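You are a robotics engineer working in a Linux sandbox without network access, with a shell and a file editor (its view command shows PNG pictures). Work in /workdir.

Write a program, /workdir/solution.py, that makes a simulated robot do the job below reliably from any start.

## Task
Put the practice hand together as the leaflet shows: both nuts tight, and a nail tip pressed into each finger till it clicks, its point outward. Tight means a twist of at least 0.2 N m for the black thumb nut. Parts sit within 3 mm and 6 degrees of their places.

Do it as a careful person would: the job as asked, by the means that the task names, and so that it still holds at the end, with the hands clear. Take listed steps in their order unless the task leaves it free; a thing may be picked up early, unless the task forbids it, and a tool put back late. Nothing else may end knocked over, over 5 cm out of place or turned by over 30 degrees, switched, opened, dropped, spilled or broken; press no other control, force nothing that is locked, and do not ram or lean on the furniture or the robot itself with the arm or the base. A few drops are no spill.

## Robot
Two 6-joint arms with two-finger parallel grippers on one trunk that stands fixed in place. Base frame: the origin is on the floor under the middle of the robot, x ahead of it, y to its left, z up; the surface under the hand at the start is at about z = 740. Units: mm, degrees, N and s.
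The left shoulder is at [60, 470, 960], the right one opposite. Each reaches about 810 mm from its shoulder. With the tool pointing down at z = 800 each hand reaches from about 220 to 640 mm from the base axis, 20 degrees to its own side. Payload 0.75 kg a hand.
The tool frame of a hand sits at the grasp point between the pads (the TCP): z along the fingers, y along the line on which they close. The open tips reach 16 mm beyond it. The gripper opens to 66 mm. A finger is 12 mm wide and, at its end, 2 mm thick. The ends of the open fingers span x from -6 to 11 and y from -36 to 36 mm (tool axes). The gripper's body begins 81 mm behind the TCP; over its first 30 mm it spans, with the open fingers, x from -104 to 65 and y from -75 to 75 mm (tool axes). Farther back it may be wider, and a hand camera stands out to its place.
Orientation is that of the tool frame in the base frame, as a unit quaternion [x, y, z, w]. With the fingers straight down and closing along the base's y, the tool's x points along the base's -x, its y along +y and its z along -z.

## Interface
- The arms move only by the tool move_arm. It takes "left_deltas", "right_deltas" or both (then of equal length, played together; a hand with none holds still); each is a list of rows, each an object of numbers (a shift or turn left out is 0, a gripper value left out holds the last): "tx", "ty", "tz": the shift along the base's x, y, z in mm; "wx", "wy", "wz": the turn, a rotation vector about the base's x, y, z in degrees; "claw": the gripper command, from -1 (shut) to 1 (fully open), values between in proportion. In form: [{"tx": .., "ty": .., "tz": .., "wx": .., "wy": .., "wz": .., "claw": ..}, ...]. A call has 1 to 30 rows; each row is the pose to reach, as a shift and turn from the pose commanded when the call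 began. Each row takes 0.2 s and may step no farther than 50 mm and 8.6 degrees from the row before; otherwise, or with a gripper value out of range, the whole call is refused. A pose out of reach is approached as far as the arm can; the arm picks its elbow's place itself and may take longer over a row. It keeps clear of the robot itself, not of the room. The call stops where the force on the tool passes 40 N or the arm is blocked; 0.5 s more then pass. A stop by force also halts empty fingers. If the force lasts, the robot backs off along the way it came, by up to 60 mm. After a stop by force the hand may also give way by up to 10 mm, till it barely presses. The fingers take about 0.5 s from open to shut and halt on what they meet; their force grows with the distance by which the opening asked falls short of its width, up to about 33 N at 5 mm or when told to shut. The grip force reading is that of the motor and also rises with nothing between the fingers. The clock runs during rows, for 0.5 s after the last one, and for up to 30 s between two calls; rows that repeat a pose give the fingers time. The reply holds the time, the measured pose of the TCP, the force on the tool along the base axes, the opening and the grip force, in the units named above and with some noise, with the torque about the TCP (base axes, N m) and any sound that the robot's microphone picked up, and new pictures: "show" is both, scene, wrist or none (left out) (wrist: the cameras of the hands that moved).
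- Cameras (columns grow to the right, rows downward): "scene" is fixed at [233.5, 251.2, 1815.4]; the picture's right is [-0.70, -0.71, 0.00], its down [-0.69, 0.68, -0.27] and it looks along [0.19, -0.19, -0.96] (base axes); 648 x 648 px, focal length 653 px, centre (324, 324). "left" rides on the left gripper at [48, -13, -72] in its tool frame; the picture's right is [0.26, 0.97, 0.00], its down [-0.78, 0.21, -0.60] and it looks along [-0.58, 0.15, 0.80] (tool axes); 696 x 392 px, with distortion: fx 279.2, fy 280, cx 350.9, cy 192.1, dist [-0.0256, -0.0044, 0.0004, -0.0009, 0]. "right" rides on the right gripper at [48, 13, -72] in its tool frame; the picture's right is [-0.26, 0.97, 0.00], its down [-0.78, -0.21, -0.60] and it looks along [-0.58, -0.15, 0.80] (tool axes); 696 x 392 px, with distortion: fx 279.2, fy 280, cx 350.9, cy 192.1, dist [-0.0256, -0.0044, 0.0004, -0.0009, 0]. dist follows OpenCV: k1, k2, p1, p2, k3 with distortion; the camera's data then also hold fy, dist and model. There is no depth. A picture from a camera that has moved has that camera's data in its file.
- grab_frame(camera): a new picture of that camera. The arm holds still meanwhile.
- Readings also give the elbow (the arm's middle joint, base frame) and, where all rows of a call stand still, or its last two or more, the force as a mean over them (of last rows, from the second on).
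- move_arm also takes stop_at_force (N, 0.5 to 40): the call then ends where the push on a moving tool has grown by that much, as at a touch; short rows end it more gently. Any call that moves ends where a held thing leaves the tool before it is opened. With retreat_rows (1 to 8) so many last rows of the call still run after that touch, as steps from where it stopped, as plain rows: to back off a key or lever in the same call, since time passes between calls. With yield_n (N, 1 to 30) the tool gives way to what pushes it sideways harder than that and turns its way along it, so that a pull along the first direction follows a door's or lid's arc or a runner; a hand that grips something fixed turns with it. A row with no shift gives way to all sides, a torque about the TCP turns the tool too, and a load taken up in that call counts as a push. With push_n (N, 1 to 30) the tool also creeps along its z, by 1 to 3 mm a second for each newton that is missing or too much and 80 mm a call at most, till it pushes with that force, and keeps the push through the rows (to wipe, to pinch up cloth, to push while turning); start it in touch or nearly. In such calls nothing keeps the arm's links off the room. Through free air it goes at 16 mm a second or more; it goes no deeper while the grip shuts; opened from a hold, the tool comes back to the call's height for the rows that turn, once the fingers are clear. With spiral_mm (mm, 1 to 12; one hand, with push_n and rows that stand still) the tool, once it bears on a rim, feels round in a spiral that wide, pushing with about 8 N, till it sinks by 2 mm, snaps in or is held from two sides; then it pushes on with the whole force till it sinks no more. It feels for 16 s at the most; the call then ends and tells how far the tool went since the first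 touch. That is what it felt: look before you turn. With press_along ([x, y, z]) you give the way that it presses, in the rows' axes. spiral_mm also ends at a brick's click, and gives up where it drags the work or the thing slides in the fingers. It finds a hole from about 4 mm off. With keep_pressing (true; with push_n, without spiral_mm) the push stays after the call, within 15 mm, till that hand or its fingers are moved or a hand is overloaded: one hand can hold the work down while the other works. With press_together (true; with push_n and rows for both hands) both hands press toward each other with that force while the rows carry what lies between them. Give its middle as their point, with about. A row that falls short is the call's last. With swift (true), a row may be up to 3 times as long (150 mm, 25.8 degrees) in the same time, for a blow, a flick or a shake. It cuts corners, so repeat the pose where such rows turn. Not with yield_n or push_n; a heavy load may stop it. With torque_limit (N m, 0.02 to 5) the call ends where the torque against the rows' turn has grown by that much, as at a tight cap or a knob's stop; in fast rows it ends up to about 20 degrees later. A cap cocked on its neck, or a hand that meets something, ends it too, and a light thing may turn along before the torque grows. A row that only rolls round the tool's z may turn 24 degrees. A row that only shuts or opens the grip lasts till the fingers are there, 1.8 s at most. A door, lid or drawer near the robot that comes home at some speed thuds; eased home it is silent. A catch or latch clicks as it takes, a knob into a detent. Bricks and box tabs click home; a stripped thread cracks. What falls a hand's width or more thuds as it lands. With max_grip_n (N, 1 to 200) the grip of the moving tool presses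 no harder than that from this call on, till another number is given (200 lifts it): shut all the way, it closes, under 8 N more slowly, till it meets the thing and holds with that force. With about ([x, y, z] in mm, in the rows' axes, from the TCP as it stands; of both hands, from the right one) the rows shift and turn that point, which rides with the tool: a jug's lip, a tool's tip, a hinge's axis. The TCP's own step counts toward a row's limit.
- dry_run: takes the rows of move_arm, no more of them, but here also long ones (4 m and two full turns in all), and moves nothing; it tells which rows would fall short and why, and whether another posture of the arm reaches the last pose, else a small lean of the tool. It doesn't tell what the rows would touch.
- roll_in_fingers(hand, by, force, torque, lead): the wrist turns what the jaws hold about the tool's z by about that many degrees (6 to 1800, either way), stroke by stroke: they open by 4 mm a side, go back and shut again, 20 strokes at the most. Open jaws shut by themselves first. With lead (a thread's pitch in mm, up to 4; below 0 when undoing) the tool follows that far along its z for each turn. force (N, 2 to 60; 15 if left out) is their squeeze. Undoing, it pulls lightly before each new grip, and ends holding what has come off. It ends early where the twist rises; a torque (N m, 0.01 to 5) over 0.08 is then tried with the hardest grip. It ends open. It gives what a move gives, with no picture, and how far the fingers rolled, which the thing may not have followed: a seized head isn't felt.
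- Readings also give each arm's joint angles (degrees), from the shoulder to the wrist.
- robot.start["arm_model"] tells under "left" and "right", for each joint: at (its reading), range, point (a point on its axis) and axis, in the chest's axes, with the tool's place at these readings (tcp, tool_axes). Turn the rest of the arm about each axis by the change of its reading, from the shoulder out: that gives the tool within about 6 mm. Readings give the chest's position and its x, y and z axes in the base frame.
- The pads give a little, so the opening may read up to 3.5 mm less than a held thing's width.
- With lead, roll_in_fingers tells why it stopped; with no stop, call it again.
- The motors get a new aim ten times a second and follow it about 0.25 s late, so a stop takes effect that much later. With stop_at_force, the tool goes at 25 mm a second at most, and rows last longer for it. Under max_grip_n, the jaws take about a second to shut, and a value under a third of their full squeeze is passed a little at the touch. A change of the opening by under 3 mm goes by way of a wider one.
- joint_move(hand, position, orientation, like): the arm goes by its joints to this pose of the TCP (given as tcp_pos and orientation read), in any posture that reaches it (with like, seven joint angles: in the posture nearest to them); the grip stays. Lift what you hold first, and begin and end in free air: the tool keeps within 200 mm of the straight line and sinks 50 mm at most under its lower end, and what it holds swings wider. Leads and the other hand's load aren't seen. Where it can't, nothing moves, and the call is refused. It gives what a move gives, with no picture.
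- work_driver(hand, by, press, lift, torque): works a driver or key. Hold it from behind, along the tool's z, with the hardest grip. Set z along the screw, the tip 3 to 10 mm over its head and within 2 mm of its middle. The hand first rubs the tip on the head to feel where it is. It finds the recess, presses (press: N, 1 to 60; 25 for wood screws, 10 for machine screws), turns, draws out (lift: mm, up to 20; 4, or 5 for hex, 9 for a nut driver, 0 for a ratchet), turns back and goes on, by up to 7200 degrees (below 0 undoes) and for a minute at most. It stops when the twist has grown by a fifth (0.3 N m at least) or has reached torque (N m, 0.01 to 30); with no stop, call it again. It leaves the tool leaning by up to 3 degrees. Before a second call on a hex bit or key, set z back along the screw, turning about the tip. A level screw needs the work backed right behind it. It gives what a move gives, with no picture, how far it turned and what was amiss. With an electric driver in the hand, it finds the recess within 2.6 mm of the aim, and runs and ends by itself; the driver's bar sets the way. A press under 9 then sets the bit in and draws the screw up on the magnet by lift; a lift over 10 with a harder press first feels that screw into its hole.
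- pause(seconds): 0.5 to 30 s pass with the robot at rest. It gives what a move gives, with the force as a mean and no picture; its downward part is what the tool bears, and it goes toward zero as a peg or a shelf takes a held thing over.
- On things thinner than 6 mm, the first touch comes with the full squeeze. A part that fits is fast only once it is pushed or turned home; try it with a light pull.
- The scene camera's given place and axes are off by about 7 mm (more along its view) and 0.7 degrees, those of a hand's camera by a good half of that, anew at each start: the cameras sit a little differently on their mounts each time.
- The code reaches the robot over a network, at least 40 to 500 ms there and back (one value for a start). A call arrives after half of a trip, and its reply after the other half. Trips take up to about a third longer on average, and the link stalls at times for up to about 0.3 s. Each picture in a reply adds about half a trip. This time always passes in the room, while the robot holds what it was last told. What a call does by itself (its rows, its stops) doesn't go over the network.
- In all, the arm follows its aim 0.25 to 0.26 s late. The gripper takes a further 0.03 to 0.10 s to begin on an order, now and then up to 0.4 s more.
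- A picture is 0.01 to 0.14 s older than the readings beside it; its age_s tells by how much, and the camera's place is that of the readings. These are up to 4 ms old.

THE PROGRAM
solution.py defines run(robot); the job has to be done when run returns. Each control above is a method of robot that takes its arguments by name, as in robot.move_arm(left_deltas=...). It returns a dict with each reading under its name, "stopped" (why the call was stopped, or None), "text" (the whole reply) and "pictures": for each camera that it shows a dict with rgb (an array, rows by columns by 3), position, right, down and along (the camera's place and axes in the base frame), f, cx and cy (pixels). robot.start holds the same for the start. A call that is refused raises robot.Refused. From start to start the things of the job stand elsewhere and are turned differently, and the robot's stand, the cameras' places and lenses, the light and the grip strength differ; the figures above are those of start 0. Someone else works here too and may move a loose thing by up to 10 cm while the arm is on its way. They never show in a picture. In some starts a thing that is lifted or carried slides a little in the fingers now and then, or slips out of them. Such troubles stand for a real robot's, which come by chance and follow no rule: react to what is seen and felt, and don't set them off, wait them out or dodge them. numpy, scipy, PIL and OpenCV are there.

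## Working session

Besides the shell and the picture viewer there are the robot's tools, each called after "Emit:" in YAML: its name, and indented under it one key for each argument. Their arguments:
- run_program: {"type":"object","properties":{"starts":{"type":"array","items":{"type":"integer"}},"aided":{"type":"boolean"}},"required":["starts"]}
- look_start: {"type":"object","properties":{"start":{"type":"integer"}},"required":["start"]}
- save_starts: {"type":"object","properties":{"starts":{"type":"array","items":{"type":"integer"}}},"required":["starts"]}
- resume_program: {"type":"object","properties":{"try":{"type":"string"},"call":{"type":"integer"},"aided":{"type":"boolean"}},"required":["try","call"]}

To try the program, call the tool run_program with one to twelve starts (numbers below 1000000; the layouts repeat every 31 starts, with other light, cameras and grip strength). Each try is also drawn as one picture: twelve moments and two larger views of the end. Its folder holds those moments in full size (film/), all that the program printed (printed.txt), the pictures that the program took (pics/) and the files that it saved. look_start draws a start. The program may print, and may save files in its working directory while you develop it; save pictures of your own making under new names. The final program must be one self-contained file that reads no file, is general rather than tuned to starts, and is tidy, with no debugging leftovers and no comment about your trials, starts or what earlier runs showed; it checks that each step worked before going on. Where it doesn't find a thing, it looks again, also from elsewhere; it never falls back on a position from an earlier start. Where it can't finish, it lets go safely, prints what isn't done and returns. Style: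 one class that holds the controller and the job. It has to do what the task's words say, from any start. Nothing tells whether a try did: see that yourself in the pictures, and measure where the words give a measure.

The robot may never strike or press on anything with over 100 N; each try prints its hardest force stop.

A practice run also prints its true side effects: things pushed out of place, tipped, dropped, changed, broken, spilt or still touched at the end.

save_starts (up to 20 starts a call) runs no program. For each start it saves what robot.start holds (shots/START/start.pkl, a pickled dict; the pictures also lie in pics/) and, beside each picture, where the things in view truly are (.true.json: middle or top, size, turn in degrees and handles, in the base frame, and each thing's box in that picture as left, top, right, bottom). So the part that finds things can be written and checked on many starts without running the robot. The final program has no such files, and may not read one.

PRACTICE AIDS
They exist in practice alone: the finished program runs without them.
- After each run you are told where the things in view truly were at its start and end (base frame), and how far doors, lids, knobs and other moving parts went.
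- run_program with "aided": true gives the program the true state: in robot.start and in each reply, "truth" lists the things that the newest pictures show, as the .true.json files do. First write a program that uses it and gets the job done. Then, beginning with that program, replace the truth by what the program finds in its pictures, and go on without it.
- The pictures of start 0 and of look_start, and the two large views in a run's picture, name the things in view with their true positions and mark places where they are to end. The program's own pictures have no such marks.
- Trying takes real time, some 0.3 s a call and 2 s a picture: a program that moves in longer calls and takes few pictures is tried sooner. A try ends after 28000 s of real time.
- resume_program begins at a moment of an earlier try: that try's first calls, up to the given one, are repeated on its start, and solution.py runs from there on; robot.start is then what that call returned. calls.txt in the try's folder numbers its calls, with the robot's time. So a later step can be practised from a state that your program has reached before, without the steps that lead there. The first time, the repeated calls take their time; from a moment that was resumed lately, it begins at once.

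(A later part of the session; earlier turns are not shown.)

```bash
cd /workdir/dev; cat p5_plan.py p7_choose.py
```

```text
# ---------------------------------------------------------------- the leaflet's steps and the grips

def leaflet_steps():
    """Each step seats a part on the rest or on an earlier step's part, from `entry` mm above its seat.

    `mouth` is the point of the part that has to meet its mate. It slides on till it is `stop` mm above its seat.
    """
    def step(name, kind, seat, entry, base=None, mouth=0.0, stop=0.0):
        return Record(name=name, kind=kind, seat=seat, entry=entry, base=base, mouth=np.array([mouth, 0, 0]),
                      stop=stop, part=None)

    risers = [step(f'{name} riser', 'riser', flat(*stud, 12), 63.5) for name, stud in zip(('rear', 'front'), STUDS)]
    bolster = step('bolster', 'bolster', flat(82, 10, 12, 90), 11.5)
    palm = step('palm shell', 'palm', flat(-46, 10, 30), 45.5, mouth=-14)
    dome = step('domed shell', 'dome', flat(-46, 10, 48), 27.5, mouth=-14)
    nuts = [step(f'{name} nut', 'nut', flat(*stud, 62), 13.5, stop=6.5) for name, stud in zip(('rear', 'front'), STUDS)]
    fingers, nails = [], []
    for (x, y, yaw), name, kind in zip(
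            PEGS, ('thumb', 'index finger', 'middle finger', 'ring finger', 'little finger'),
            ('thumb', 'medium finger', 'long finger', 'medium finger', 'short finger')):
        half = FINGERS[kind][0] / 2
        fingers.append(step(name, kind, flat(x, y, 10, yaw) @ flat(half - 10, 0, 0), 7.5, palm, mouth=10 - half))
        nails.append(step(f'nail of the {name}', 'nail', flat(half - 12.5, 0, 11.2), 6, fingers[-1]))
    return risers + [bolster, palm] + fingers + [dome] + nuts + nails


# Place and width of what the rest can be pulled by.
HANDLES = [((*POST, 24), 27.8), ((*STUDS[0], 24), 5.9)] + [((*pin, 16), 5.9) for pin in PINS]
# Where the jaws' tips may pinch a part: point, direction along the jaws, width, and cost.
PINCHES = {
    'riser': [((0, 0, z), yaw, 28, cost) for yaw in range(0, 180, 15) for z, cost in ((8, 0), (13, 0.8))],
    'nut': [((0, 0, z), yaw, 25.5, cost) for yaw in range(0, 180, 15) for z, cost in ((6, 0), (10, 1))],
    'bolster': [((x, 0, 14), 0, 48, abs(x) / 40) for x in (0, -22, 22, -45, 45)],
    'palm': [((x, 2.6, z), 0, 43.2, abs(x) / 40 + cost) for x in (0, -20, 22, -40) for z, cost in ((12.5, 0), (14, 1))],
    'dome': [((x, 0, z), 0, 58, z - 1.5 + cost) for x, cost in ((-40, 0), (-48, 0.6)) for z in (1.5, 2.5, 3.5)],
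    **{kind: [((10 - length / 2, 0, 3.5), 0, 13.2, 0), ((6 - length / 2, 0, 3.5), 0, 13.2, 0.4),
              ((tang + 10 - length / 2, 0, 7.5), 0, width, 0.3), ((length / 2 - 32, 0, 7), 0, width, 0.4),
              ((tang + 10 - length / 2, 0, 11.5), 0, width, 1.2)]
       for kind, (length, width, tang) in FINGERS.items()},
    'nail': [((0.8, 0, 0.5), 0, 14, 0)],
    'rest': [(place, yaw, width, 0) for place, width in HANDLES for yaw in range(0, 180, 30)],
}


@lru_cache(None)
def grips_for(kind):
    """All grips on an upright part: tool poses in its frame, widths, costs, and further costs at its seat."""
    leans = (0, -10, 10, -18, 18, -25, 25, -31, 31, -37, 37, 43)
    cants = (0, -9, 9, -18, 18, -27, 27) if kind in FINGERS else (0, -9, 9, -16, 16) if kind == 'bolster' else (0,)
    rows = []
    for point, yaw, width, cost in PINCHES[kind]:
        overhang = abs(point[0] + FINGERS[kind][0] / 2 - 10) / 12 if kind in FINGERS else 0
        rows += [(pose(point, tool_axes(yaw + flip, lean, cant)) @ pose(-TIP), width,
                  cost + (lean / (15 if kind == 'nail' else 28)) ** 2 + abs(cant) / 6,
                  OUT_OF_REACH if cant or kind == 'dome' and abs(lean) > 20 else overhang)
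                 for flip in (0, 180) for lean in leans for cant in cants if width > 14 or not cant]
    floor = PLATE_TOP + 1 if kind == 'rest' else FORMS[kind].points[:, 2].min()
    rows = [row for row in rows if all(
        carry(frame, form.points)[:, 2].min() > floor and
        (kind == 'rest' or gap((form, frame), (FORMS[kind], pose()), 0) > -0.3)
        for form, frame in gripper_bodies(row[0], row[1] + 1))]
    return Record(**dict(zip(('tools', 'widths', 'costs', 'seating'), map(np.array, zip(*rows)))))


def righting(kind, frame, cant):
    """Grips on a toppled part that are canted so much, and the attitude that the opposite cant gives it."""
    form, grips = FORMS[kind], grips_for(kind)
    axis = unit(np.cross(UP, frame[2, :3]) * [1, kind in ROUND, 0])
    closing = grips.tools[:, :3, 1]
    usable = (abs(closing[:, 2]) * cant < 0.1) & (grips.widths > 14)
    if kind in ROUND:
        usable = abs(closing @ axis) > 0.99
    tools = pose(form.middle, turn(axis * (tilt_of(frame) - cant))) @ pose(-form.middle) @ grips.tools[usable]
    attitude = turn(axis * (2 * cant - tilt_of(frame)))
    return (Record(tools=tools, widths=grips.widths[usable], costs=grips.costs[usable], seating=grips.seating[usable]),
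            pose(-UP * (form.points @ attitude[2]).min(), attitude))


def turns_of(kind):
    """The turns that leave a part looking the same."""
    return np.array([flat(0, 0, 0, yaw) for yaw in range(0, 360, SYMMETRY.get(kind, 360))])


def pull_arc(handle, heading):
    """The poses that the rest takes, in its own frame, as a handle is pulled along a heading that turns with it."""
    offset, pull = np.multiply(handle, [1, 1, 0]), rz(heading)[:, 0] * PULL_STRIDE
    spin = np.cross(offset, pull)[2] / (FRICTION_RADIUS ** 2 + offset @ offset) / RAD
    stride = pose(offset + pull, rz(spin)) @ pose(-offset)
    return [np.linalg.matrix_power(stride, count) for count in range(11)]


def pull_effort(starts, ends):
    """About how many pulls it takes to get the rest from some poses to others."""
    cosine = np.clip((starts[..., :2, 0] * ends[..., :2, 0]).sum(axis=-1), -1, 1)
    return np.hypot(norm((starts - ends)[..., :2, 3], axis=-1), 200 * np.arccos(cosine)) / 100


def plate_gaps(rests, points):
    """How near the plate comes to a set of points, for each of many poses of the rest."""
    local = (points[:, :2] - rests[..., None, :2, 3]) @ rests[..., :2, :2]
    return norm(np.maximum(abs(local) - PLATE_SIZE / 2, 0), axis=-1).min(axis=-1)


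def footprint(form):
    """Points spread over a body as seen from above, in its own frame."""
    return form.middle + form.half * [(x, y, 0) for x in np.linspace(-1, 1, 7) for y in (-1, 0, 1)]


FRICTION_RADIUS, PULL_STRIDE = 115, 14
PULLS = np.array([[pull_arc(place, heading) for heading in range(0, 360, 30)] for place, _ in HANDLES])
REST_PLACES = np.array([flat(x, y, 0, yaw) for x in range(-110, 51, 10) for y in range(-40, 91, 10)
                        for yaw in range(0, 360, 10)])
# The tool on a nut's seat while it screws the nut down, and how far it turns either way.
SCREWING, STROKE = pose(UP * 22, DOWN), 150
SPOTS = np.array([flat(x, y, 0, yaw) for x in range(-125, 126, 25) for y in range(-525, 526, 25)
                  for yaw in range(0, 360, 30)])

# Where a tool goes, in its own axes, to see a seat past the part that it holds.
ASIDES = [(0, 0, 0), (-42, 0, 0), (-15, 70, -12), (-15, -70, -12), (-90, 0, -25), (45, 0, -25), (0, 0, 0)]
# Where an arm looks first: point on its half of the mat, distance, heading of the camera, opening of the jaws.
SURVEY = [(-120, 440, 300, 0, 66), (-150, 340, 280, -20, 20), (-70, 200, 290, -40, 66), (-70, 90, 280, -130, 20),
          (-160, 100, 310, -190, 20), (90, 0, 310, -190, 20), (170, 40, 310, -190, 20), (100, 220, 290, -50, 20),
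          (50, 360, 290, -120, 20), (0, 510, 310, -110, 20), (130, 470, 310, -180, 20), (230, 350, 290, -190, 66)]

    # ------------------------------------------------------------ choosing grips and places

    def seat_of(self, step):
        """Where a step's part belongs now."""
        if step.base is None:
            return self.rest.pose @ step.seat
        return (step.base.part.pose if step.base.part else self.seat_of(step.base)) @ step.seat

    def free_spots(self, thing, kept_clear=()):
        """Poses in which a part can be put down flat, with room for the jaws round it."""
        taken = [carry(frame, form.points) for form, frame in self.bodies(thing) + list(kept_clear)]
        room = cv2.distanceTransform(vacancy(self.mat, taken), cv2.DIST_L2, 3) * CELL
        spots = SPOTS[::12] if thing.kind in ROUND else SPOTS
        points = footprint(thing.form) @ spots[:, :2, :3].transpose(0, 2, 1) + spots[:, None, :2, 3]
        room = sample(room, (points - MAP_CORNER) / CELL).min(axis=1)
        on_mat = (abs(points) < MAT_SIZE / 2 - 4).all(axis=(1, 2))
        beside = ((abs(points) > [-1, MAT_SIZE[1] / 2 + 16]) & (abs(points) < [175, TABLE_SIDE - 60])).all(axis=(1, 2))
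        chosen = self.dice.permutation(np.nonzero((on_mat | beside) & (room > 16))[0])[:500]
        spots = self.mat @ spots[chosen]
        spots[beside[chosen], 2, 3] = TABLE_TOP
        perches = [rider.pose @ flat(45, y, 14) for rider in self.riders() for y in (-20, 20)
                   if (rider.kind, thing.kind) == ('dome', 'nut')]
        return np.array([*spots, *perches]), np.r_[np.maximum(40 - room[chosen], 0) / 50, np.ones(len(perches))]

    def awkwardness(self, rests):
        """What the nuts and the nails would cost the arms, for each of many poses of the rest."""
        total = 0
        for step in self.steps:
            seats = (rests @ inverse(self.rest.pose) @ self.seat_of(step))[..., None, :, :]
            if step.kind == 'nut':
                costs = [strain(arm, seats @ turns_of('bolster') @ SCREWING) for arm in self.arms]
            elif step.kind == 'nail':
                grips = grips_for('nail')
                tipping = np.maximum(-(inverse(self.mat) @ seats)[..., 0, 3] - MAT_SIZE[0] / 2 - 10, 0) / 5
                costs = [strain(arm, seats @ grips.tools) + strain(arm, self.mat @ HOLDER_PLACES[2] @ grips.tools) +
                         grips.costs + tipping for arm in self.arms]
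            else:
                continue
            total += np.interp(np.min(costs, axis=(0, -1)), (0, 6, OUT_OF_REACH, 200), (0, 6, 12, 100))
        return total

    def leeway(self, rests):
        """How much room poses of the rest leave to the nails' holders, the mat's front edge and the leaflet."""
        local = inverse(self.mat) @ rests
        back = local[..., 0, 3] + abs(local[..., 0, :2]) @ PLATE_SIZE / 2
        return np.min([plate_gaps(local, np.array([place[:3, 3] for place in HOLDER_PLACES[:2]])) - 30,
                       local[..., 0, 3] + MAT_SIZE[0] / 2 - 35, TABLE_BACK - 25 - back], axis=0)

    def plan_drag(self, leniency):
        """The next pull of the rest toward a place within reach, or None if it is near enough."""
        here, places = self.rest.pose, self.mat @ REST_PLACES
        places = places[self.leeway(places) > 3]
        costs = self.awkwardness(places) + pull_effort(here, places) / 2
        target = places[costs.argmin()]
        self.say('DRAG', self.where(here)[[0, 1, 3]].round(), self.awkwardness(here).round(1), self.where(target)[[0, 1, 3]].round(), self.awkwardness(target).round(1))  #D
        if self.awkwardness(here) < costs.min() + leniency and self.leeway(here) > -12:
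            return None
        pulls = PULLS.reshape(-1, *PULLS.shape[2:])
        firsts = here @ pulls
        seconds = firsts[:, :, None, None] @ pulls[:, ::2]
        least = min(self.leeway(here), 0) - 0.1
        handles = np.repeat([[*place, 1] for place, _ in HANDLES], PULLS.shape[1], axis=0)[:, None, :, None]
        barred = []
        for legs in (firsts, seconds):
            stretch = [norm((legs @ handles)[..., :2, 0] - arm.shoulder[:2], axis=-1) for arm in self.arms]
            too_far = np.maximum.accumulate(stretch, axis=-1).min(axis=0) > 690 - 25 * min(self.mishaps, 3)
            barred.append(too_far | (np.minimum.accumulate(self.leeway(legs), axis=-1) < least))
        lengths = np.arange(pulls.shape[1])
        costs = 3 * pull_effort(seconds, target) + OUT_OF_REACH * barred[1] + (lengths / 12 + 0.4 * (lengths > 0))[::2]
        costs += (OUT_OF_REACH * (barred[0] | (lengths == 0)) + lengths / 12)[..., None, None]
        shortlist = np.argsort(costs, axis=None)[:600]
        first, length, second, more = (index[:, None] for index in np.unravel_index(shortlist, costs.shape))
        ways = np.hstack([firsts[first, np.minimum(lengths, length)],
                          seconds[first, length, second, np.minimum(lengths[:seconds.shape[3]], more)]])
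        things = [thing for thing in self.things if thing.kind not in ('rest', 'nail') and not thing.step]
        gaps = np.array([plate_gaps(ways, carry(thing.pose, footprint(thing.form))) for thing in things])
        hits = gaps < np.minimum(gaps[..., :1] - 1, 14) + (gaps[..., :1] < 1)
        best = (costs.flat[shortlist] + hits.any(axis=2).sum(axis=0)).argmin()
        way = ways[best, :length[best, 0] + 1]
        return Record(way=way, handle=handles[first[best, 0], 0, :3, 0], swept=ways[best, ::2],
                      in_the_way=[thing for thing, hit in zip(things, hits) if hit[best, :len(way)].any()])

    def crowding(self, tool, width, ignored):
        """What it costs to have the jaws round a part here, for want of room."""
        room = self.clearance(tool, min(width + 5, WIDE_OPEN), None, ignored)
        return OUT_OF_REACH if room < 0 else max(3 - room, 0) / 6

    def plan(self, thing, step=None, kept_clear=(), cant=30):
        """The first move of the easiest way for a part to its seat, or without a step to any free spot.

        Where no single grip will do, the part is put down and gripped anew, twice at most.
        """
        grips, turns = grips_for(thing.kind), turns_of(thing.kind)
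        spots, spot_costs = self.free_spots(thing, kept_clear) if thing.kind != 'nail' else (turns[:0], [])
        toppled = tilt_of(thing.pose) > 55 and thing.kind != 'nail'
        if toppled:
            grips, attitude = righting(thing.kind, thing.pose, cant)
            step, spots = None, spots @ attitude
        seats = self.seat_of(step) @ turns if step else turns[:0]
        frames = np.concatenate([[thing.pose], seats, spots])
        at_seat, at_spot = slice(1, 1 + len(seats)), slice(1 + len(seats), None)
        tools = frames[None] @ grips.tools[:, None]
        raised = tools.copy()
        raised[..., 2, 3] += 25
        raised[:, at_seat, 2, 3] += step.entry - 15 if step else 0
        costs = np.array([np.maximum(strain(arm, tools), strain(arm, raised)) for arm in self.arms])
        costs[..., at_seat] += grips.seating[:, None]
        costs[..., 0] += 1 + tools[:, 0, 2, 2] + self.dice.random(costs.shape[:2]) * min(self.mishaps, 3) / 2
        checked, ignored = set(), [thing] + ([step.base.part] if step and step.kind == 'nail' else [])
        while len(checked) < 300:
            to_go = np.r_[OUT_OF_REACH, np.zeros(len(seats)), np.add(spot_costs, OUT_OF_REACH * bool(step))]
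            for legs in range(3):
                onward = costs + to_go
                totals = costs + (grips.costs + onward.min(axis=2))[..., None]
                if totals[..., 0].min() < RELAY_COST * (legs + 1):
                    break
                to_go[at_spot] = np.minimum(to_go[at_spot], totals.min(axis=(0, 1))[at_spot] + spot_costs + RELAY_COST)
            hand, row = np.unravel_index(totals[..., 0].argmin(), totals.shape[:2])
            column, cost = onward[hand, row].argmin(), totals[hand, row, 0]
            if cost >= OUT_OF_REACH:
                break
            needed = {(row, 0), (row, column)}
            if step and column > len(seats):
                next_grip = np.unravel_index(totals[..., column].argmin(), totals.shape[:2])
                needed |= {(next_grip[1], column), (next_grip[1], onward[next_grip].argmin())}
            extra = {pair: self.crowding(tools[pair], grips.widths[pair[0]], ignored) for pair in needed - checked}
            if sum(extra.values()) < min(0.01 + len(checked) / 20, 5):
                return Record(cost=cost, arm=self.arms[hand], thing=thing, grip=grips.tools[row], ignored=ignored,
                              width=grips.widths[row], goal=frames[column],
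                              turn=turns[column - 1] if column <= len(seats) else None)
            for (row, column), cost in extra.items():
                costs[:, row, column] += cost
            checked |= needed
        return self.plan(thing, None, kept_clear, 0) if toppled and cant else Record(cost=OUT_OF_REACH, thing=thing)
```

```bash
cd /workdir/dev; cat p6_control.py
```

```text
# ---------------------------------------------------------------- the controller and the job

WIDE_OPEN, FIRM_GRIP = 66, 60
RELAY_COST = 3
DRAG_FORCE, TIGHT_TORQUE = 15, 0.21


class HandBuilder:
    """Drives the robot through the leaflet's steps."""

    def __init__(self, robot):
        self.robot = robot
        self.arms = [self.new_arm(hand) for hand in HANDS]
        self.steps = leaflet_steps()
        self.things, self.hunches = [], []
        self.mat = self.rest = self.reply = self.lost = self.move = None
        self.dice, self.mishaps, self.pulls, self.clicked = np.random.default_rng(0), 0, 0, False
        self.note(robot.start)

    # ------------------------------------------------------------ moving

    def new_arm(self, hand):
        start = self.robot.start
        picture = start['pictures'][hand]
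        return Record(name=hand, shoulder=np.add(start['chest position'], start['arm_model'][hand]['point'][1]),
                      ways=np.zeros(6), trims=np.zeros((2, 6)), errors=np.zeros(len(ERROR_SIGMAS)),
                      mount=inverse(self.read_pose(start, hand)) @ camera_pose(picture), maps=lens_maps(picture),
                      gains=white_balance(picture['rgb']), aim=None, held=None, parked=False)

    @staticmethod
    def read_pose(reply, hand):
        return pose(reply[hand + '_tcp_pos'], Rotation.from_quat(reply[hand + '_orientation']).as_matrix())

    def note(self, reply):
        self.reply = reply
        for arm in self.arms:
            arm.read = self.read_pose(reply, arm.name)
            joints = np.delete(reply[arm.name + '_joint angles'], 2)
            joints[[0, 3, 5]] *= -SIDE[arm.name]
            arm.joints = best_joints(arm.shoulder, arm.read, joints)
            arm.tool = true_tool(arm.shoulder, arm.errors, arm.joints)
            arm.width = reply[arm.name + '_gripper_width']
            arm.force = np.array(reply[arm.name + '_force'])
            if arm.held:
                arm.held.pose = arm.tool @ arm.held.local

    def call(self, control, **arguments):
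        self.note(getattr(self.robot, control)(**arguments))
        text = self.reply['text']
        self.clicked |= 'snap' in text or 'click' in text
        stopped, short = self.reply['stopped'] or '', 'out of reach' in text
        if short and any(arm.aim is not None and norm(twist_between(arm.aim, arm.read)) > 30 for arm in self.arms):
            stopped = stopped or 'an arm fell short of its pose'
        if stopped or short:
            self.forget_aims()
        for arm in self.arms:
            if arm.held and ('left the tool' in stopped or arm.width < arm.held.width / 2):
                thing, arm.held = arm.held, None
                self.lose(thing, 'slipped out of the jaws')
        if stopped and 'torque grew' not in stopped:
            raise RuntimeError(stopped)

    def forget_aims(self):
        for arm in self.arms:
            arm.aim = None

    def aim_of(self, arm):
        """The commanded pose. Where it isn't known, the present pose is commanded outright."""
        if arm.aim is None:
            arm.aim = chain(arm.shoulder, self.lead(arm, arm.joints, 0))[0]
            with suppress(self.robot.Refused):
                self.call('joint_move', hand=arm.name, position=arm.aim[:3, 3].tolist(),
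                          orientation=Rotation.from_matrix(arm.aim[:3, :3]).as_quat().tolist(),
                          like=self.reply[arm.name + '_joint angles'])
        return arm.aim

    def play(self, arm, aims, opening=None, **options):
        """Commands a series of poses."""
        queue = [self.aim_of(arm)]
        for aim in aims:
            last, step = queue[-1], twist_between(queue[-1], aim)
            count = int(max(norm(step[:3]) / 49, norm(step[3:]) / 8.5)) + 1
            queue += [twisted(last, step * (index + 1) / count) for index in range(count)]
        for first in range(1, len(queue), 30):
            start, batch = self.aim_of(arm), queue[first:first + 30]
            rows = [dict(zip(('tx', 'ty', 'tz', 'wx', 'wy', 'wz'), twist_between(start, aim).round(5).tolist()))
                    for aim in batch]
            if opening is not None:
                rows[0]['claw'] = float(np.clip(2 * opening / WIDE_OPEN - 1, -1, 1))
            arm.aim = batch[-1]
            self.call('move_arm', **{arm.name + '_deltas': rows}, **options)

    def send(self, arm, joint_aims, **options):
        self.play(arm, [chain(arm.shoulder, np.clip(joints, *JOINT_RANGE.T))[0] for joints in joint_aims], **options)

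    def hold(self, arm, **options):
        self.play(arm, [self.aim_of(arm)], **options)

    def roll(self, arm, angle, stride, **options):
        """Turns the tool about its own axis."""
        aim = self.aim_of(arm)
        rows = [dict(zip(('wx', 'wy', 'wz'), (aim[:3, 2] * part).tolist()))
                for part in np.linspace(0, angle, int(abs(angle) / stride) + 2)[1:]]
        arm.aim = aim @ flat(0, 0, 0, angle)
        self.call('move_arm', **{arm.name + '_deltas': rows}, **options)

    @staticmethod
    def lead(arm, joints, ways):
        """The aims that bring the joints to these angles, against weight and friction, as they move in `ways`."""
        return joints + joint_lag(joints, ways) + arm.trims[0] + arm.trims[1] * ways

    def press(self, arm, force, rows=3):
        """Bears on what the tool touches with this force; none takes the load off it."""
        torques = push_torques(arm.joints, force)
        arm.ways = np.clip(torques / 0.5, -1, 1).round()
        easy = self.lead(arm, arm.joints, arm.ways)
        self.send(arm, [easy + torques * JOINT_GIVE * (row + 1) / rows for row in range(rows)])

    def follow(self, arm, tools, push=0.0, **options):
        """Takes the tool through true poses, pushing along its way with a force."""
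        aims, last = [], arm.joints
        for before, tool in zip([arm.tool, *tools], tools):
            joints = read_joints(arm.shoulder, arm.errors, tool)
            moves = abs(joints - last) > 0.05
            arm.ways[moves] = np.sign(joints - last)[moves]
            last = np.where(moves, joints, last)
            force = push * unit(carry(tool, TIP) - carry(before, TIP))
            aims.append(self.lead(arm, joints, arm.ways) + push_torques(joints, force) * JOINT_GIVE)
        self.send(arm, aims, **options)

    def learn_lag(self, arm):
        """After a move through free air, notes how far each joint has stayed behind its aim."""
        miss = np.clip(joints_for(arm.shoulder, arm.aim) - self.lead(arm, arm.joints, arm.ways), -0.5, 0.5)
        arm.trims += 0.08 * np.array([miss, miss * arm.ways])

    def glide(self, arm, goal, stride=8, **options):
        self.follow(arm, steps_along(sweep(arm, arm.tool, goal), stride), **options)

    @staticmethod
    def short_of(arm, goal, height):
        """A pose above the goal and nearer the shoulder, from which no joint has to turn back."""
        return shifted(goal, height * (UP - 0.4 * unit(wrist_centre(arm.shoulder, goal) * [1, 1, 0])))

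    def inch(self, arm, shift):
        """A small shift without any turn, in which the shoulder only sinks and the elbow only opens."""
        _, axes, places = chain(arm.shoulder, arm.joints)
        slopes = np.cross(axes[:3], places[3] - places[:3]).T * RAD
        waist, _, elbow = np.linalg.solve(slopes, shift)
        elbow = min(elbow, 0)
        shoulder = max((shift[2] - slopes[2, 2] * elbow) / slopes[2, 1], 0)
        if abs(waist) > 0.025:
            slack = self.lead(arm, arm.joints, np.sign(waist))[0] - joints_for(arm.shoulder, arm.aim)[0]
            waist += slack * (slack * waist > 0)
        self.play(arm, [shifted(arm.aim, slopes @ [waist, shoulder, elbow] * share) for share in (0.6, 1)])

    def approach(self, arm, goal, point=TIP, tolerance=0.9):
        """Comes down on a pose so that a point of the tool meets its place. Returns the shift still lacking."""
        self.glide(arm, self.short_of(arm, goal, 7), 4)
        self.learn_lag(arm)
        outward = unit(wrist_centre(arm.shoulder, goal) * [1, 1, 0])
        trace = []  #D
        for _ in range(5):
            miss = carry(goal, point) - carry(arm.tool, point)
            trace.append((miss @ rz(bearing(outward))).round(1))  #D
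            if miss[2] > -0.9 and norm((miss - outward * min(miss @ outward, 0))[:2]) < tolerance:
                break
            self.inch(arm, 0.7 * miss - 0.08 * outward * (miss @ outward))
        self.say('   approach', *trace, twist_between(arm.tool, goal)[3:].round(1))  #D
        return carry(goal, point) - carry(arm.tool, point)

    def clearance(self, tool, opening, load=None, ignored=()):
        """How far the gripper and its load would be from the things, the table, the wall and the leaflet."""
        moving = gripper_bodies(tool, opening) + ([(load.form, tool @ load.local)] if load else [])
        points = np.vstack([carry(frame, form.points) for form, frame in moving])
        x, y, z = carry(inverse(self.mat), points).T
        leaflet = np.maximum(195 + 0.45 * np.maximum(z, 50) - x, abs(y - 65) - 300)
        heights = points[:, 2] - ground_under([(self.mat, MAT_SIZE)], points)
        least = min(25, heights.min() + 1, leaflet.min(), y.min() + TABLE_SIDE)
        for body in self.bodies(load, *ignored):
            for part in moving:
                least = min(least, gap(part, body, max(least, 0)))
        return least

    def travel(self, arm, goal, opening=None):
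        """Goes to a pose by the lowest way that is clear, once the other arm is out of the way."""
        for other in self.arms:
            if other is not arm and not other.parked:
                self.park(other)
        arm.parked = False
        self.swing(arm, goal, opening)

    def swing(self, arm, goal, opening=None):
        far = norm((goal - arm.tool)[:2, 3]) > 60
        for rise in (0, 12, 25, 40, 60, 85, 120):
            level = max(arm.tool[2, 3], goal[2, 3], far * (MAT_TOP + 62)) + rise
            first, last = (shifted(tool, UP * (level - tool[2, 3])) for tool in (arm.tool, goal))
            across = sweep(arm, first, last)
            if self.mat is None or all(self.clearance(tool, max(arm.width, opening or 0), arm.held) > 8 + 6 * far
                                       for tool in [first] + steps_along(across, 18, 12)):
                break
        way = steps_along(sweep(arm, arm.tool, first), 20) + steps_along(across, 36, 8)
        self.follow(arm, way + steps_along(sweep(arm, last, goal), 20) + [goal], opening=opening)
        self.learn_lag(arm)

    def park(self, arm):
        self.swing(arm, pose([300, 440 * SIDE[arm.name], 960], DOWN))
        arm.parked = True

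    # ------------------------------------------------------------ seeing

    def bodies(self, *ignored):
        things = [(thing.form, thing.pose) for thing in self.things if not any(thing is other for other in ignored)]
        return things + [(HOLDER, self.mat @ place) for place in HOLDER_PLACES]

    def look(self, arm):
        self.hold(arm, show='wrist')
        view = make_view(self.reply['pictures'][arm.name], arm.maps, arm.gains)
        view.joints, view.opening = arm.joints, arm.width
        place_view(view, arm)
        return view

    def viewpoint(self, arm, point, distance, heading):
        """A tool pose from which the clear part of the picture shows a point, as steeply as the arm can."""
        sight = unit(arm.mount[:3, :3] @ [0, -0.38, 1])
        sideways = unit(np.cross(point - arm.shoulder, UP))
        for slant in range(0, 60, 8):
            for change in (0, -45, 45, -90, 90, 180):
                axes = turn(sideways * slant) @ tool_axes(heading + change, -12)
                tool = pose(point - axes @ (sight * distance + arm.mount[:3, 3]), axes)
                if strain(arm, tool) < 1 and self.clearance(tool, WIDE_OPEN) > 24:
                    return tool
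        return None

    def look_at(self, arm, point, distance, heading, opening=WIDE_OPEN):
        tool = self.viewpoint(arm, point, distance, heading)
        if tool is not None:
            self.travel(arm, tool, None if arm.held else opening)
        return self.look(arm)

    def survey(self, arm):
        """Pictures of the arm's half of the table."""
        side = SIDE[arm.name]
        return [self.look_at(arm, carry(self.mat, [x, side * y, 0]), distance, side * heading, opening)
                for x, y, distance, heading, opening in SURVEY]

    def get_bearings(self):
        """Finds the mat, calibrates both arms on it and finds all the things."""
        self.stand_clear()
        for picture in (self.robot.grab_frame(camera='scene'), self.robot.start):
            scene = picture['pictures']['scene']
            if self.mat is None:
                self.mat = find_mat(make_view(scene, lens_maps(scene), white_balance(scene['rgb'])))
        if self.mat is None:
            raise RuntimeError('the work mat is not to be seen')
        views = []
        for arm in self.arms:
            own = self.survey(arm)
            gains = white_balance(np.vstack([view.rgb[:130] for view in own]))
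            arm.gains *= gains
            for view in own:
                view.rgb *= gains
            for span in (30, 12, 5):
                calibrate(arm, own, None, span)
            for span in (70, 40, 20, 10, 6, 4, 2.5):
                agreement = calibrate(arm, own, self.mat, span, with_grid=span < 7)
            self.say('calibrated', arm.name, round(agreement, 2), arm.errors)  #D
            if agreement < 0.8:
                raise RuntimeError(f'the {arm.name} camera could not be lined up with the mat')
            views += own
        self.identify(views)
        return True

    def slabs(self):
        """The flat tops on which a part may come to lie, from the lowest up."""
        slabs = [(self.mat, MAT_SIZE)]
        if not self.lacking('rest'):
            slabs.append((self.rest.pose @ pose(UP * PLATE_TOP), PLATE_SIZE))
            slabs += [(thing.pose @ pose(thing.form.middle + thing.form.half * UP), 2 * thing.form.half[:2])
                      for thing in self.riders()]
        return sorted(slabs, key=lambda slab: slab[0][2, 3])

    def riders(self):
        return [thing for thing in self.things if thing.step]

    def lacking(self, kind):
        wanted = max(1, sum(step.kind == kind for step in self.steps))
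        return wanted - sum(thing.kind == kind for thing in self.things)

    def identify(self, views):
        """Adds the things that aren't known yet and show in the pictures, the large and the plain cases first."""
        found = []
        if self.lost and self.lacking(self.lost.kind):
            found = [self.match(views, self.lost.kind, [(self.lost.pose, loose(4, 4, 3, 3, 3, 4))])]
            self.admit(found, 0.75)
        if self.lacking('rest'):
            self.admit(self.matches(views, colour_maps(views, self.slabs(), 16), 'rest', np.eye(3)), 0.6)
        maps = colour_maps(views, self.slabs(), 14)
        for thing in self.riders():
            for tint, points in thing.form.pieces:
                maps[tint] = np.minimum(maps[tint], vacancy(self.mat, [carry(thing.pose, points)]))
        for kinds in (('palm', 'dome', 'bolster'), FINGERS, ('riser', 'nut', 'nail')):
            upright = [one for kind in filter(self.lacking, kinds) for one in self.matches(views, maps, kind, rx(0))]
            self.admit(upright, 0.8 if kinds is FINGERS else 0.68)
            found += upright
        for kind in filter(self.lacking, FORMS):
            for side in SIDES[kind][1:]:
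                found += self.matches(views, maps, kind, side)
        self.admit(found, 0.72)
        found += [self.rummage(views, match) for match in self.doubtful(found)[:4]]
        self.admit(found, 0.64)
        self.hunches = [match.pose[:3, 3] for match in self.doubtful(found)]

    def is_free(self, kind, frame):
        """Whether a thing could be here without sharing its room with a known one."""
        form = FORMS[kind]
        raised = carry(frame, form.points)[:, 2].min() > MAT_TOP + PLATE_TOP - 3
        others = self.bodies(*(self.riders() if kind == 'rest' else [self.rest] * int(raised)))
        return all(gap((form, frame), (other, place), 0) > (-6.5 if raised or other is HOLDER else -4) and
                   (other is not form or norm(carry(frame, form.middle) - carry(place, form.middle)) > 10)
                   for other, place in others)

    def match(self, views, kind, ways):
        """The best fit of a kind of thing from any of several (pose, spread) beginnings."""
        form, others = FORMS[kind], self.bodies() + [(MAT, self.mat)]
        chosen = best_views(views, form, ways[0][0], 3)
        best = max((fit(chosen, form, *way, others, (7, 3.5, 2.5)) for way in ways), key=lambda one: one.score)
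        best.score *= min(1, best.count / 60)
        return Record(kind=kind, form=form, step=None, **vars(best))

    def matches(self, views, maps, kind, side):
        """Fits of a kind of thing at the places where the colour maps suggest it."""
        taken = [carry(frame, points) for other, frame in self.bodies(*self.riders()) for _, points in other.pieces
                 if kind != 'nail' and np.ptp(points[:, 0]) < PLATE_SIZE[0] - 1]
        vacant, found = vacancy(self.mat, taken + [carry(self.mat, LEAFLET_FOOT)]), []
        for place in likely_places(maps, vacant, self.mat, kind, side, self.lacking(kind) + 5 + 4 * (kind in ROUND)):
            ways = lying_poses(FORMS[kind], self.slabs(), place)
            if kind == 'nail' and side[2, 2] > 0.99:
                ways = [(self.mat @ holder, loose(1, 1, 0.5, 0.3, 0.3, 2)) for holder in HOLDER_PLACES
                        if norm((self.mat @ holder - place)[:2, 3]) < 10] or ways
            ways = [way for way in ways if self.is_free(kind, way[0])]
            if ways:
                found.append(self.match(views, kind, ways))
        return found

    def rummage(self, views, match):
        """Improves a doubtful fit by beginning anew from odd poses round it."""
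        for scale in np.linspace(1.6, 0.6, 20):
            middle = pose(match.form.middle)
            guess = twisted(match.pose @ middle, self.dice.normal(size=6) * scale * [3, 3, 5, 10, 10, 8])
            trial = self.match(views, match.kind, [(guess @ inverse(middle), loose(6, 6, 6, 12, 12, 12))])
            # A small round outline is easily matched by chance.
            trial.score -= 0.18 * (trial.kind in ROUND)
            sunk = carry(trial.pose, trial.form.points)[:, 2].min() < TABLE_TOP - 2
            if trial.score > match.score and not sunk and self.is_free(trial.kind, trial.pose):
                match = trial
        return match

    def doubtful(self, matches):
        """The fits that may still be things that are lacking, the best first."""
        return [match for match in sorted(matches, key=lambda match: -match.score)
                if match.score > 0 and self.lacking(match.kind) and self.is_free(match.kind, match.pose)]

    def admit(self, matches, least):
        for match in self.doubtful(matches):
            if match.score > least and self.doubtful([match]):
                self.things.append(match)
                if match.kind == 'rest':
                    if self.rest:
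                        self.shift_rest(match.pose @ inverse(self.rest.pose))
                    self.rest = match
                self.say('found', match.kind, round(match.score, 2), self.where(match.pose))  #D

    def shift_rest(self, motion):
        """Moves the rest along with the seated parts."""
        for thing in [self.rest] + self.riders():
            thing.pose = motion @ thing.pose

    def lose(self, thing, how):
        self.things = [other for other in self.things if other is not thing]
        self.lost, self.hunches = thing, [thing.pose[:3, 3]]
        raise RuntimeError(f'the {thing.kind} {how}')

    def track(self, view, thing, drift=(0.5, 0.5, 0.3, 0.1, 0.1, 0.3), guesses=()):
        """Updates a thing's pose from a picture. Returns how well it matches, or None if it is out of view."""
        others = self.bodies(thing) + [(MAT, self.mat)]
        result = fit([view], thing.form, thing.pose, thing.spread + loose(*drift), others, (6, 3, 2))
        if result.count < 25:
            return None
        if result.score < 0.75:
            ways = [(thing.pose, thing.spread + loose(5, 5, *drift[2:5], 8))]
            ways += [(guess, loose(3, 3, 3, 4, 4, 4)) for guess in guesses]
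            wider = max((fit([view], thing.form, *way, others, (20, 10, 5, 2.5)) for way in ways),
                        key=lambda one: one.score * (one.count >= 25))
            if wider.score > result.score + 0.1:
                result = wider
        # Much of a nut's rim is lost in its own shadow.
        result.score += 0.1 * (thing.kind == 'nut')
        self.say('   track', thing.kind, round(result.score, 2), result.count, twist_between(thing.pose, result.pose), np.sqrt(np.diag(result.spread)))  #D
        if result.score > 0.5:
            if thing.kind in ROUND:
                result.pose = result.pose @ flat(0, 0, 0, yaw_of(inverse(result.pose) @ thing.pose))
            if thing is self.rest or thing.kind == 'palm' and thing.step:
                self.shift_rest(result.pose @ inverse(thing.pose))
            thing.pose, thing.spread = result.pose, result.spread
        return result.score

    def track_held(self, view, arm):
        """Updates how the held part sits in the jaws, in which it may also have swung."""
        thing, tips = arm.held, arm.tool @ pose(TIP)
        restate = lever(thing.pose[:3, 3] - tips[:3, 3]) @ both(arm.tool)
        thing.spread = restate @ loose(0.7, 0.3, 0.5, 1.5, 2, 1.5) @ restate.T
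        swings = [tips @ pose(axes=ry(angle)) @ inverse(tips) @ thing.pose for angle in range(-75, 76, 10)]
        score = self.track(view, thing, (0.1,) * 6, swings)
        thing.local = inverse(arm.tool) @ thing.pose
        return score
```

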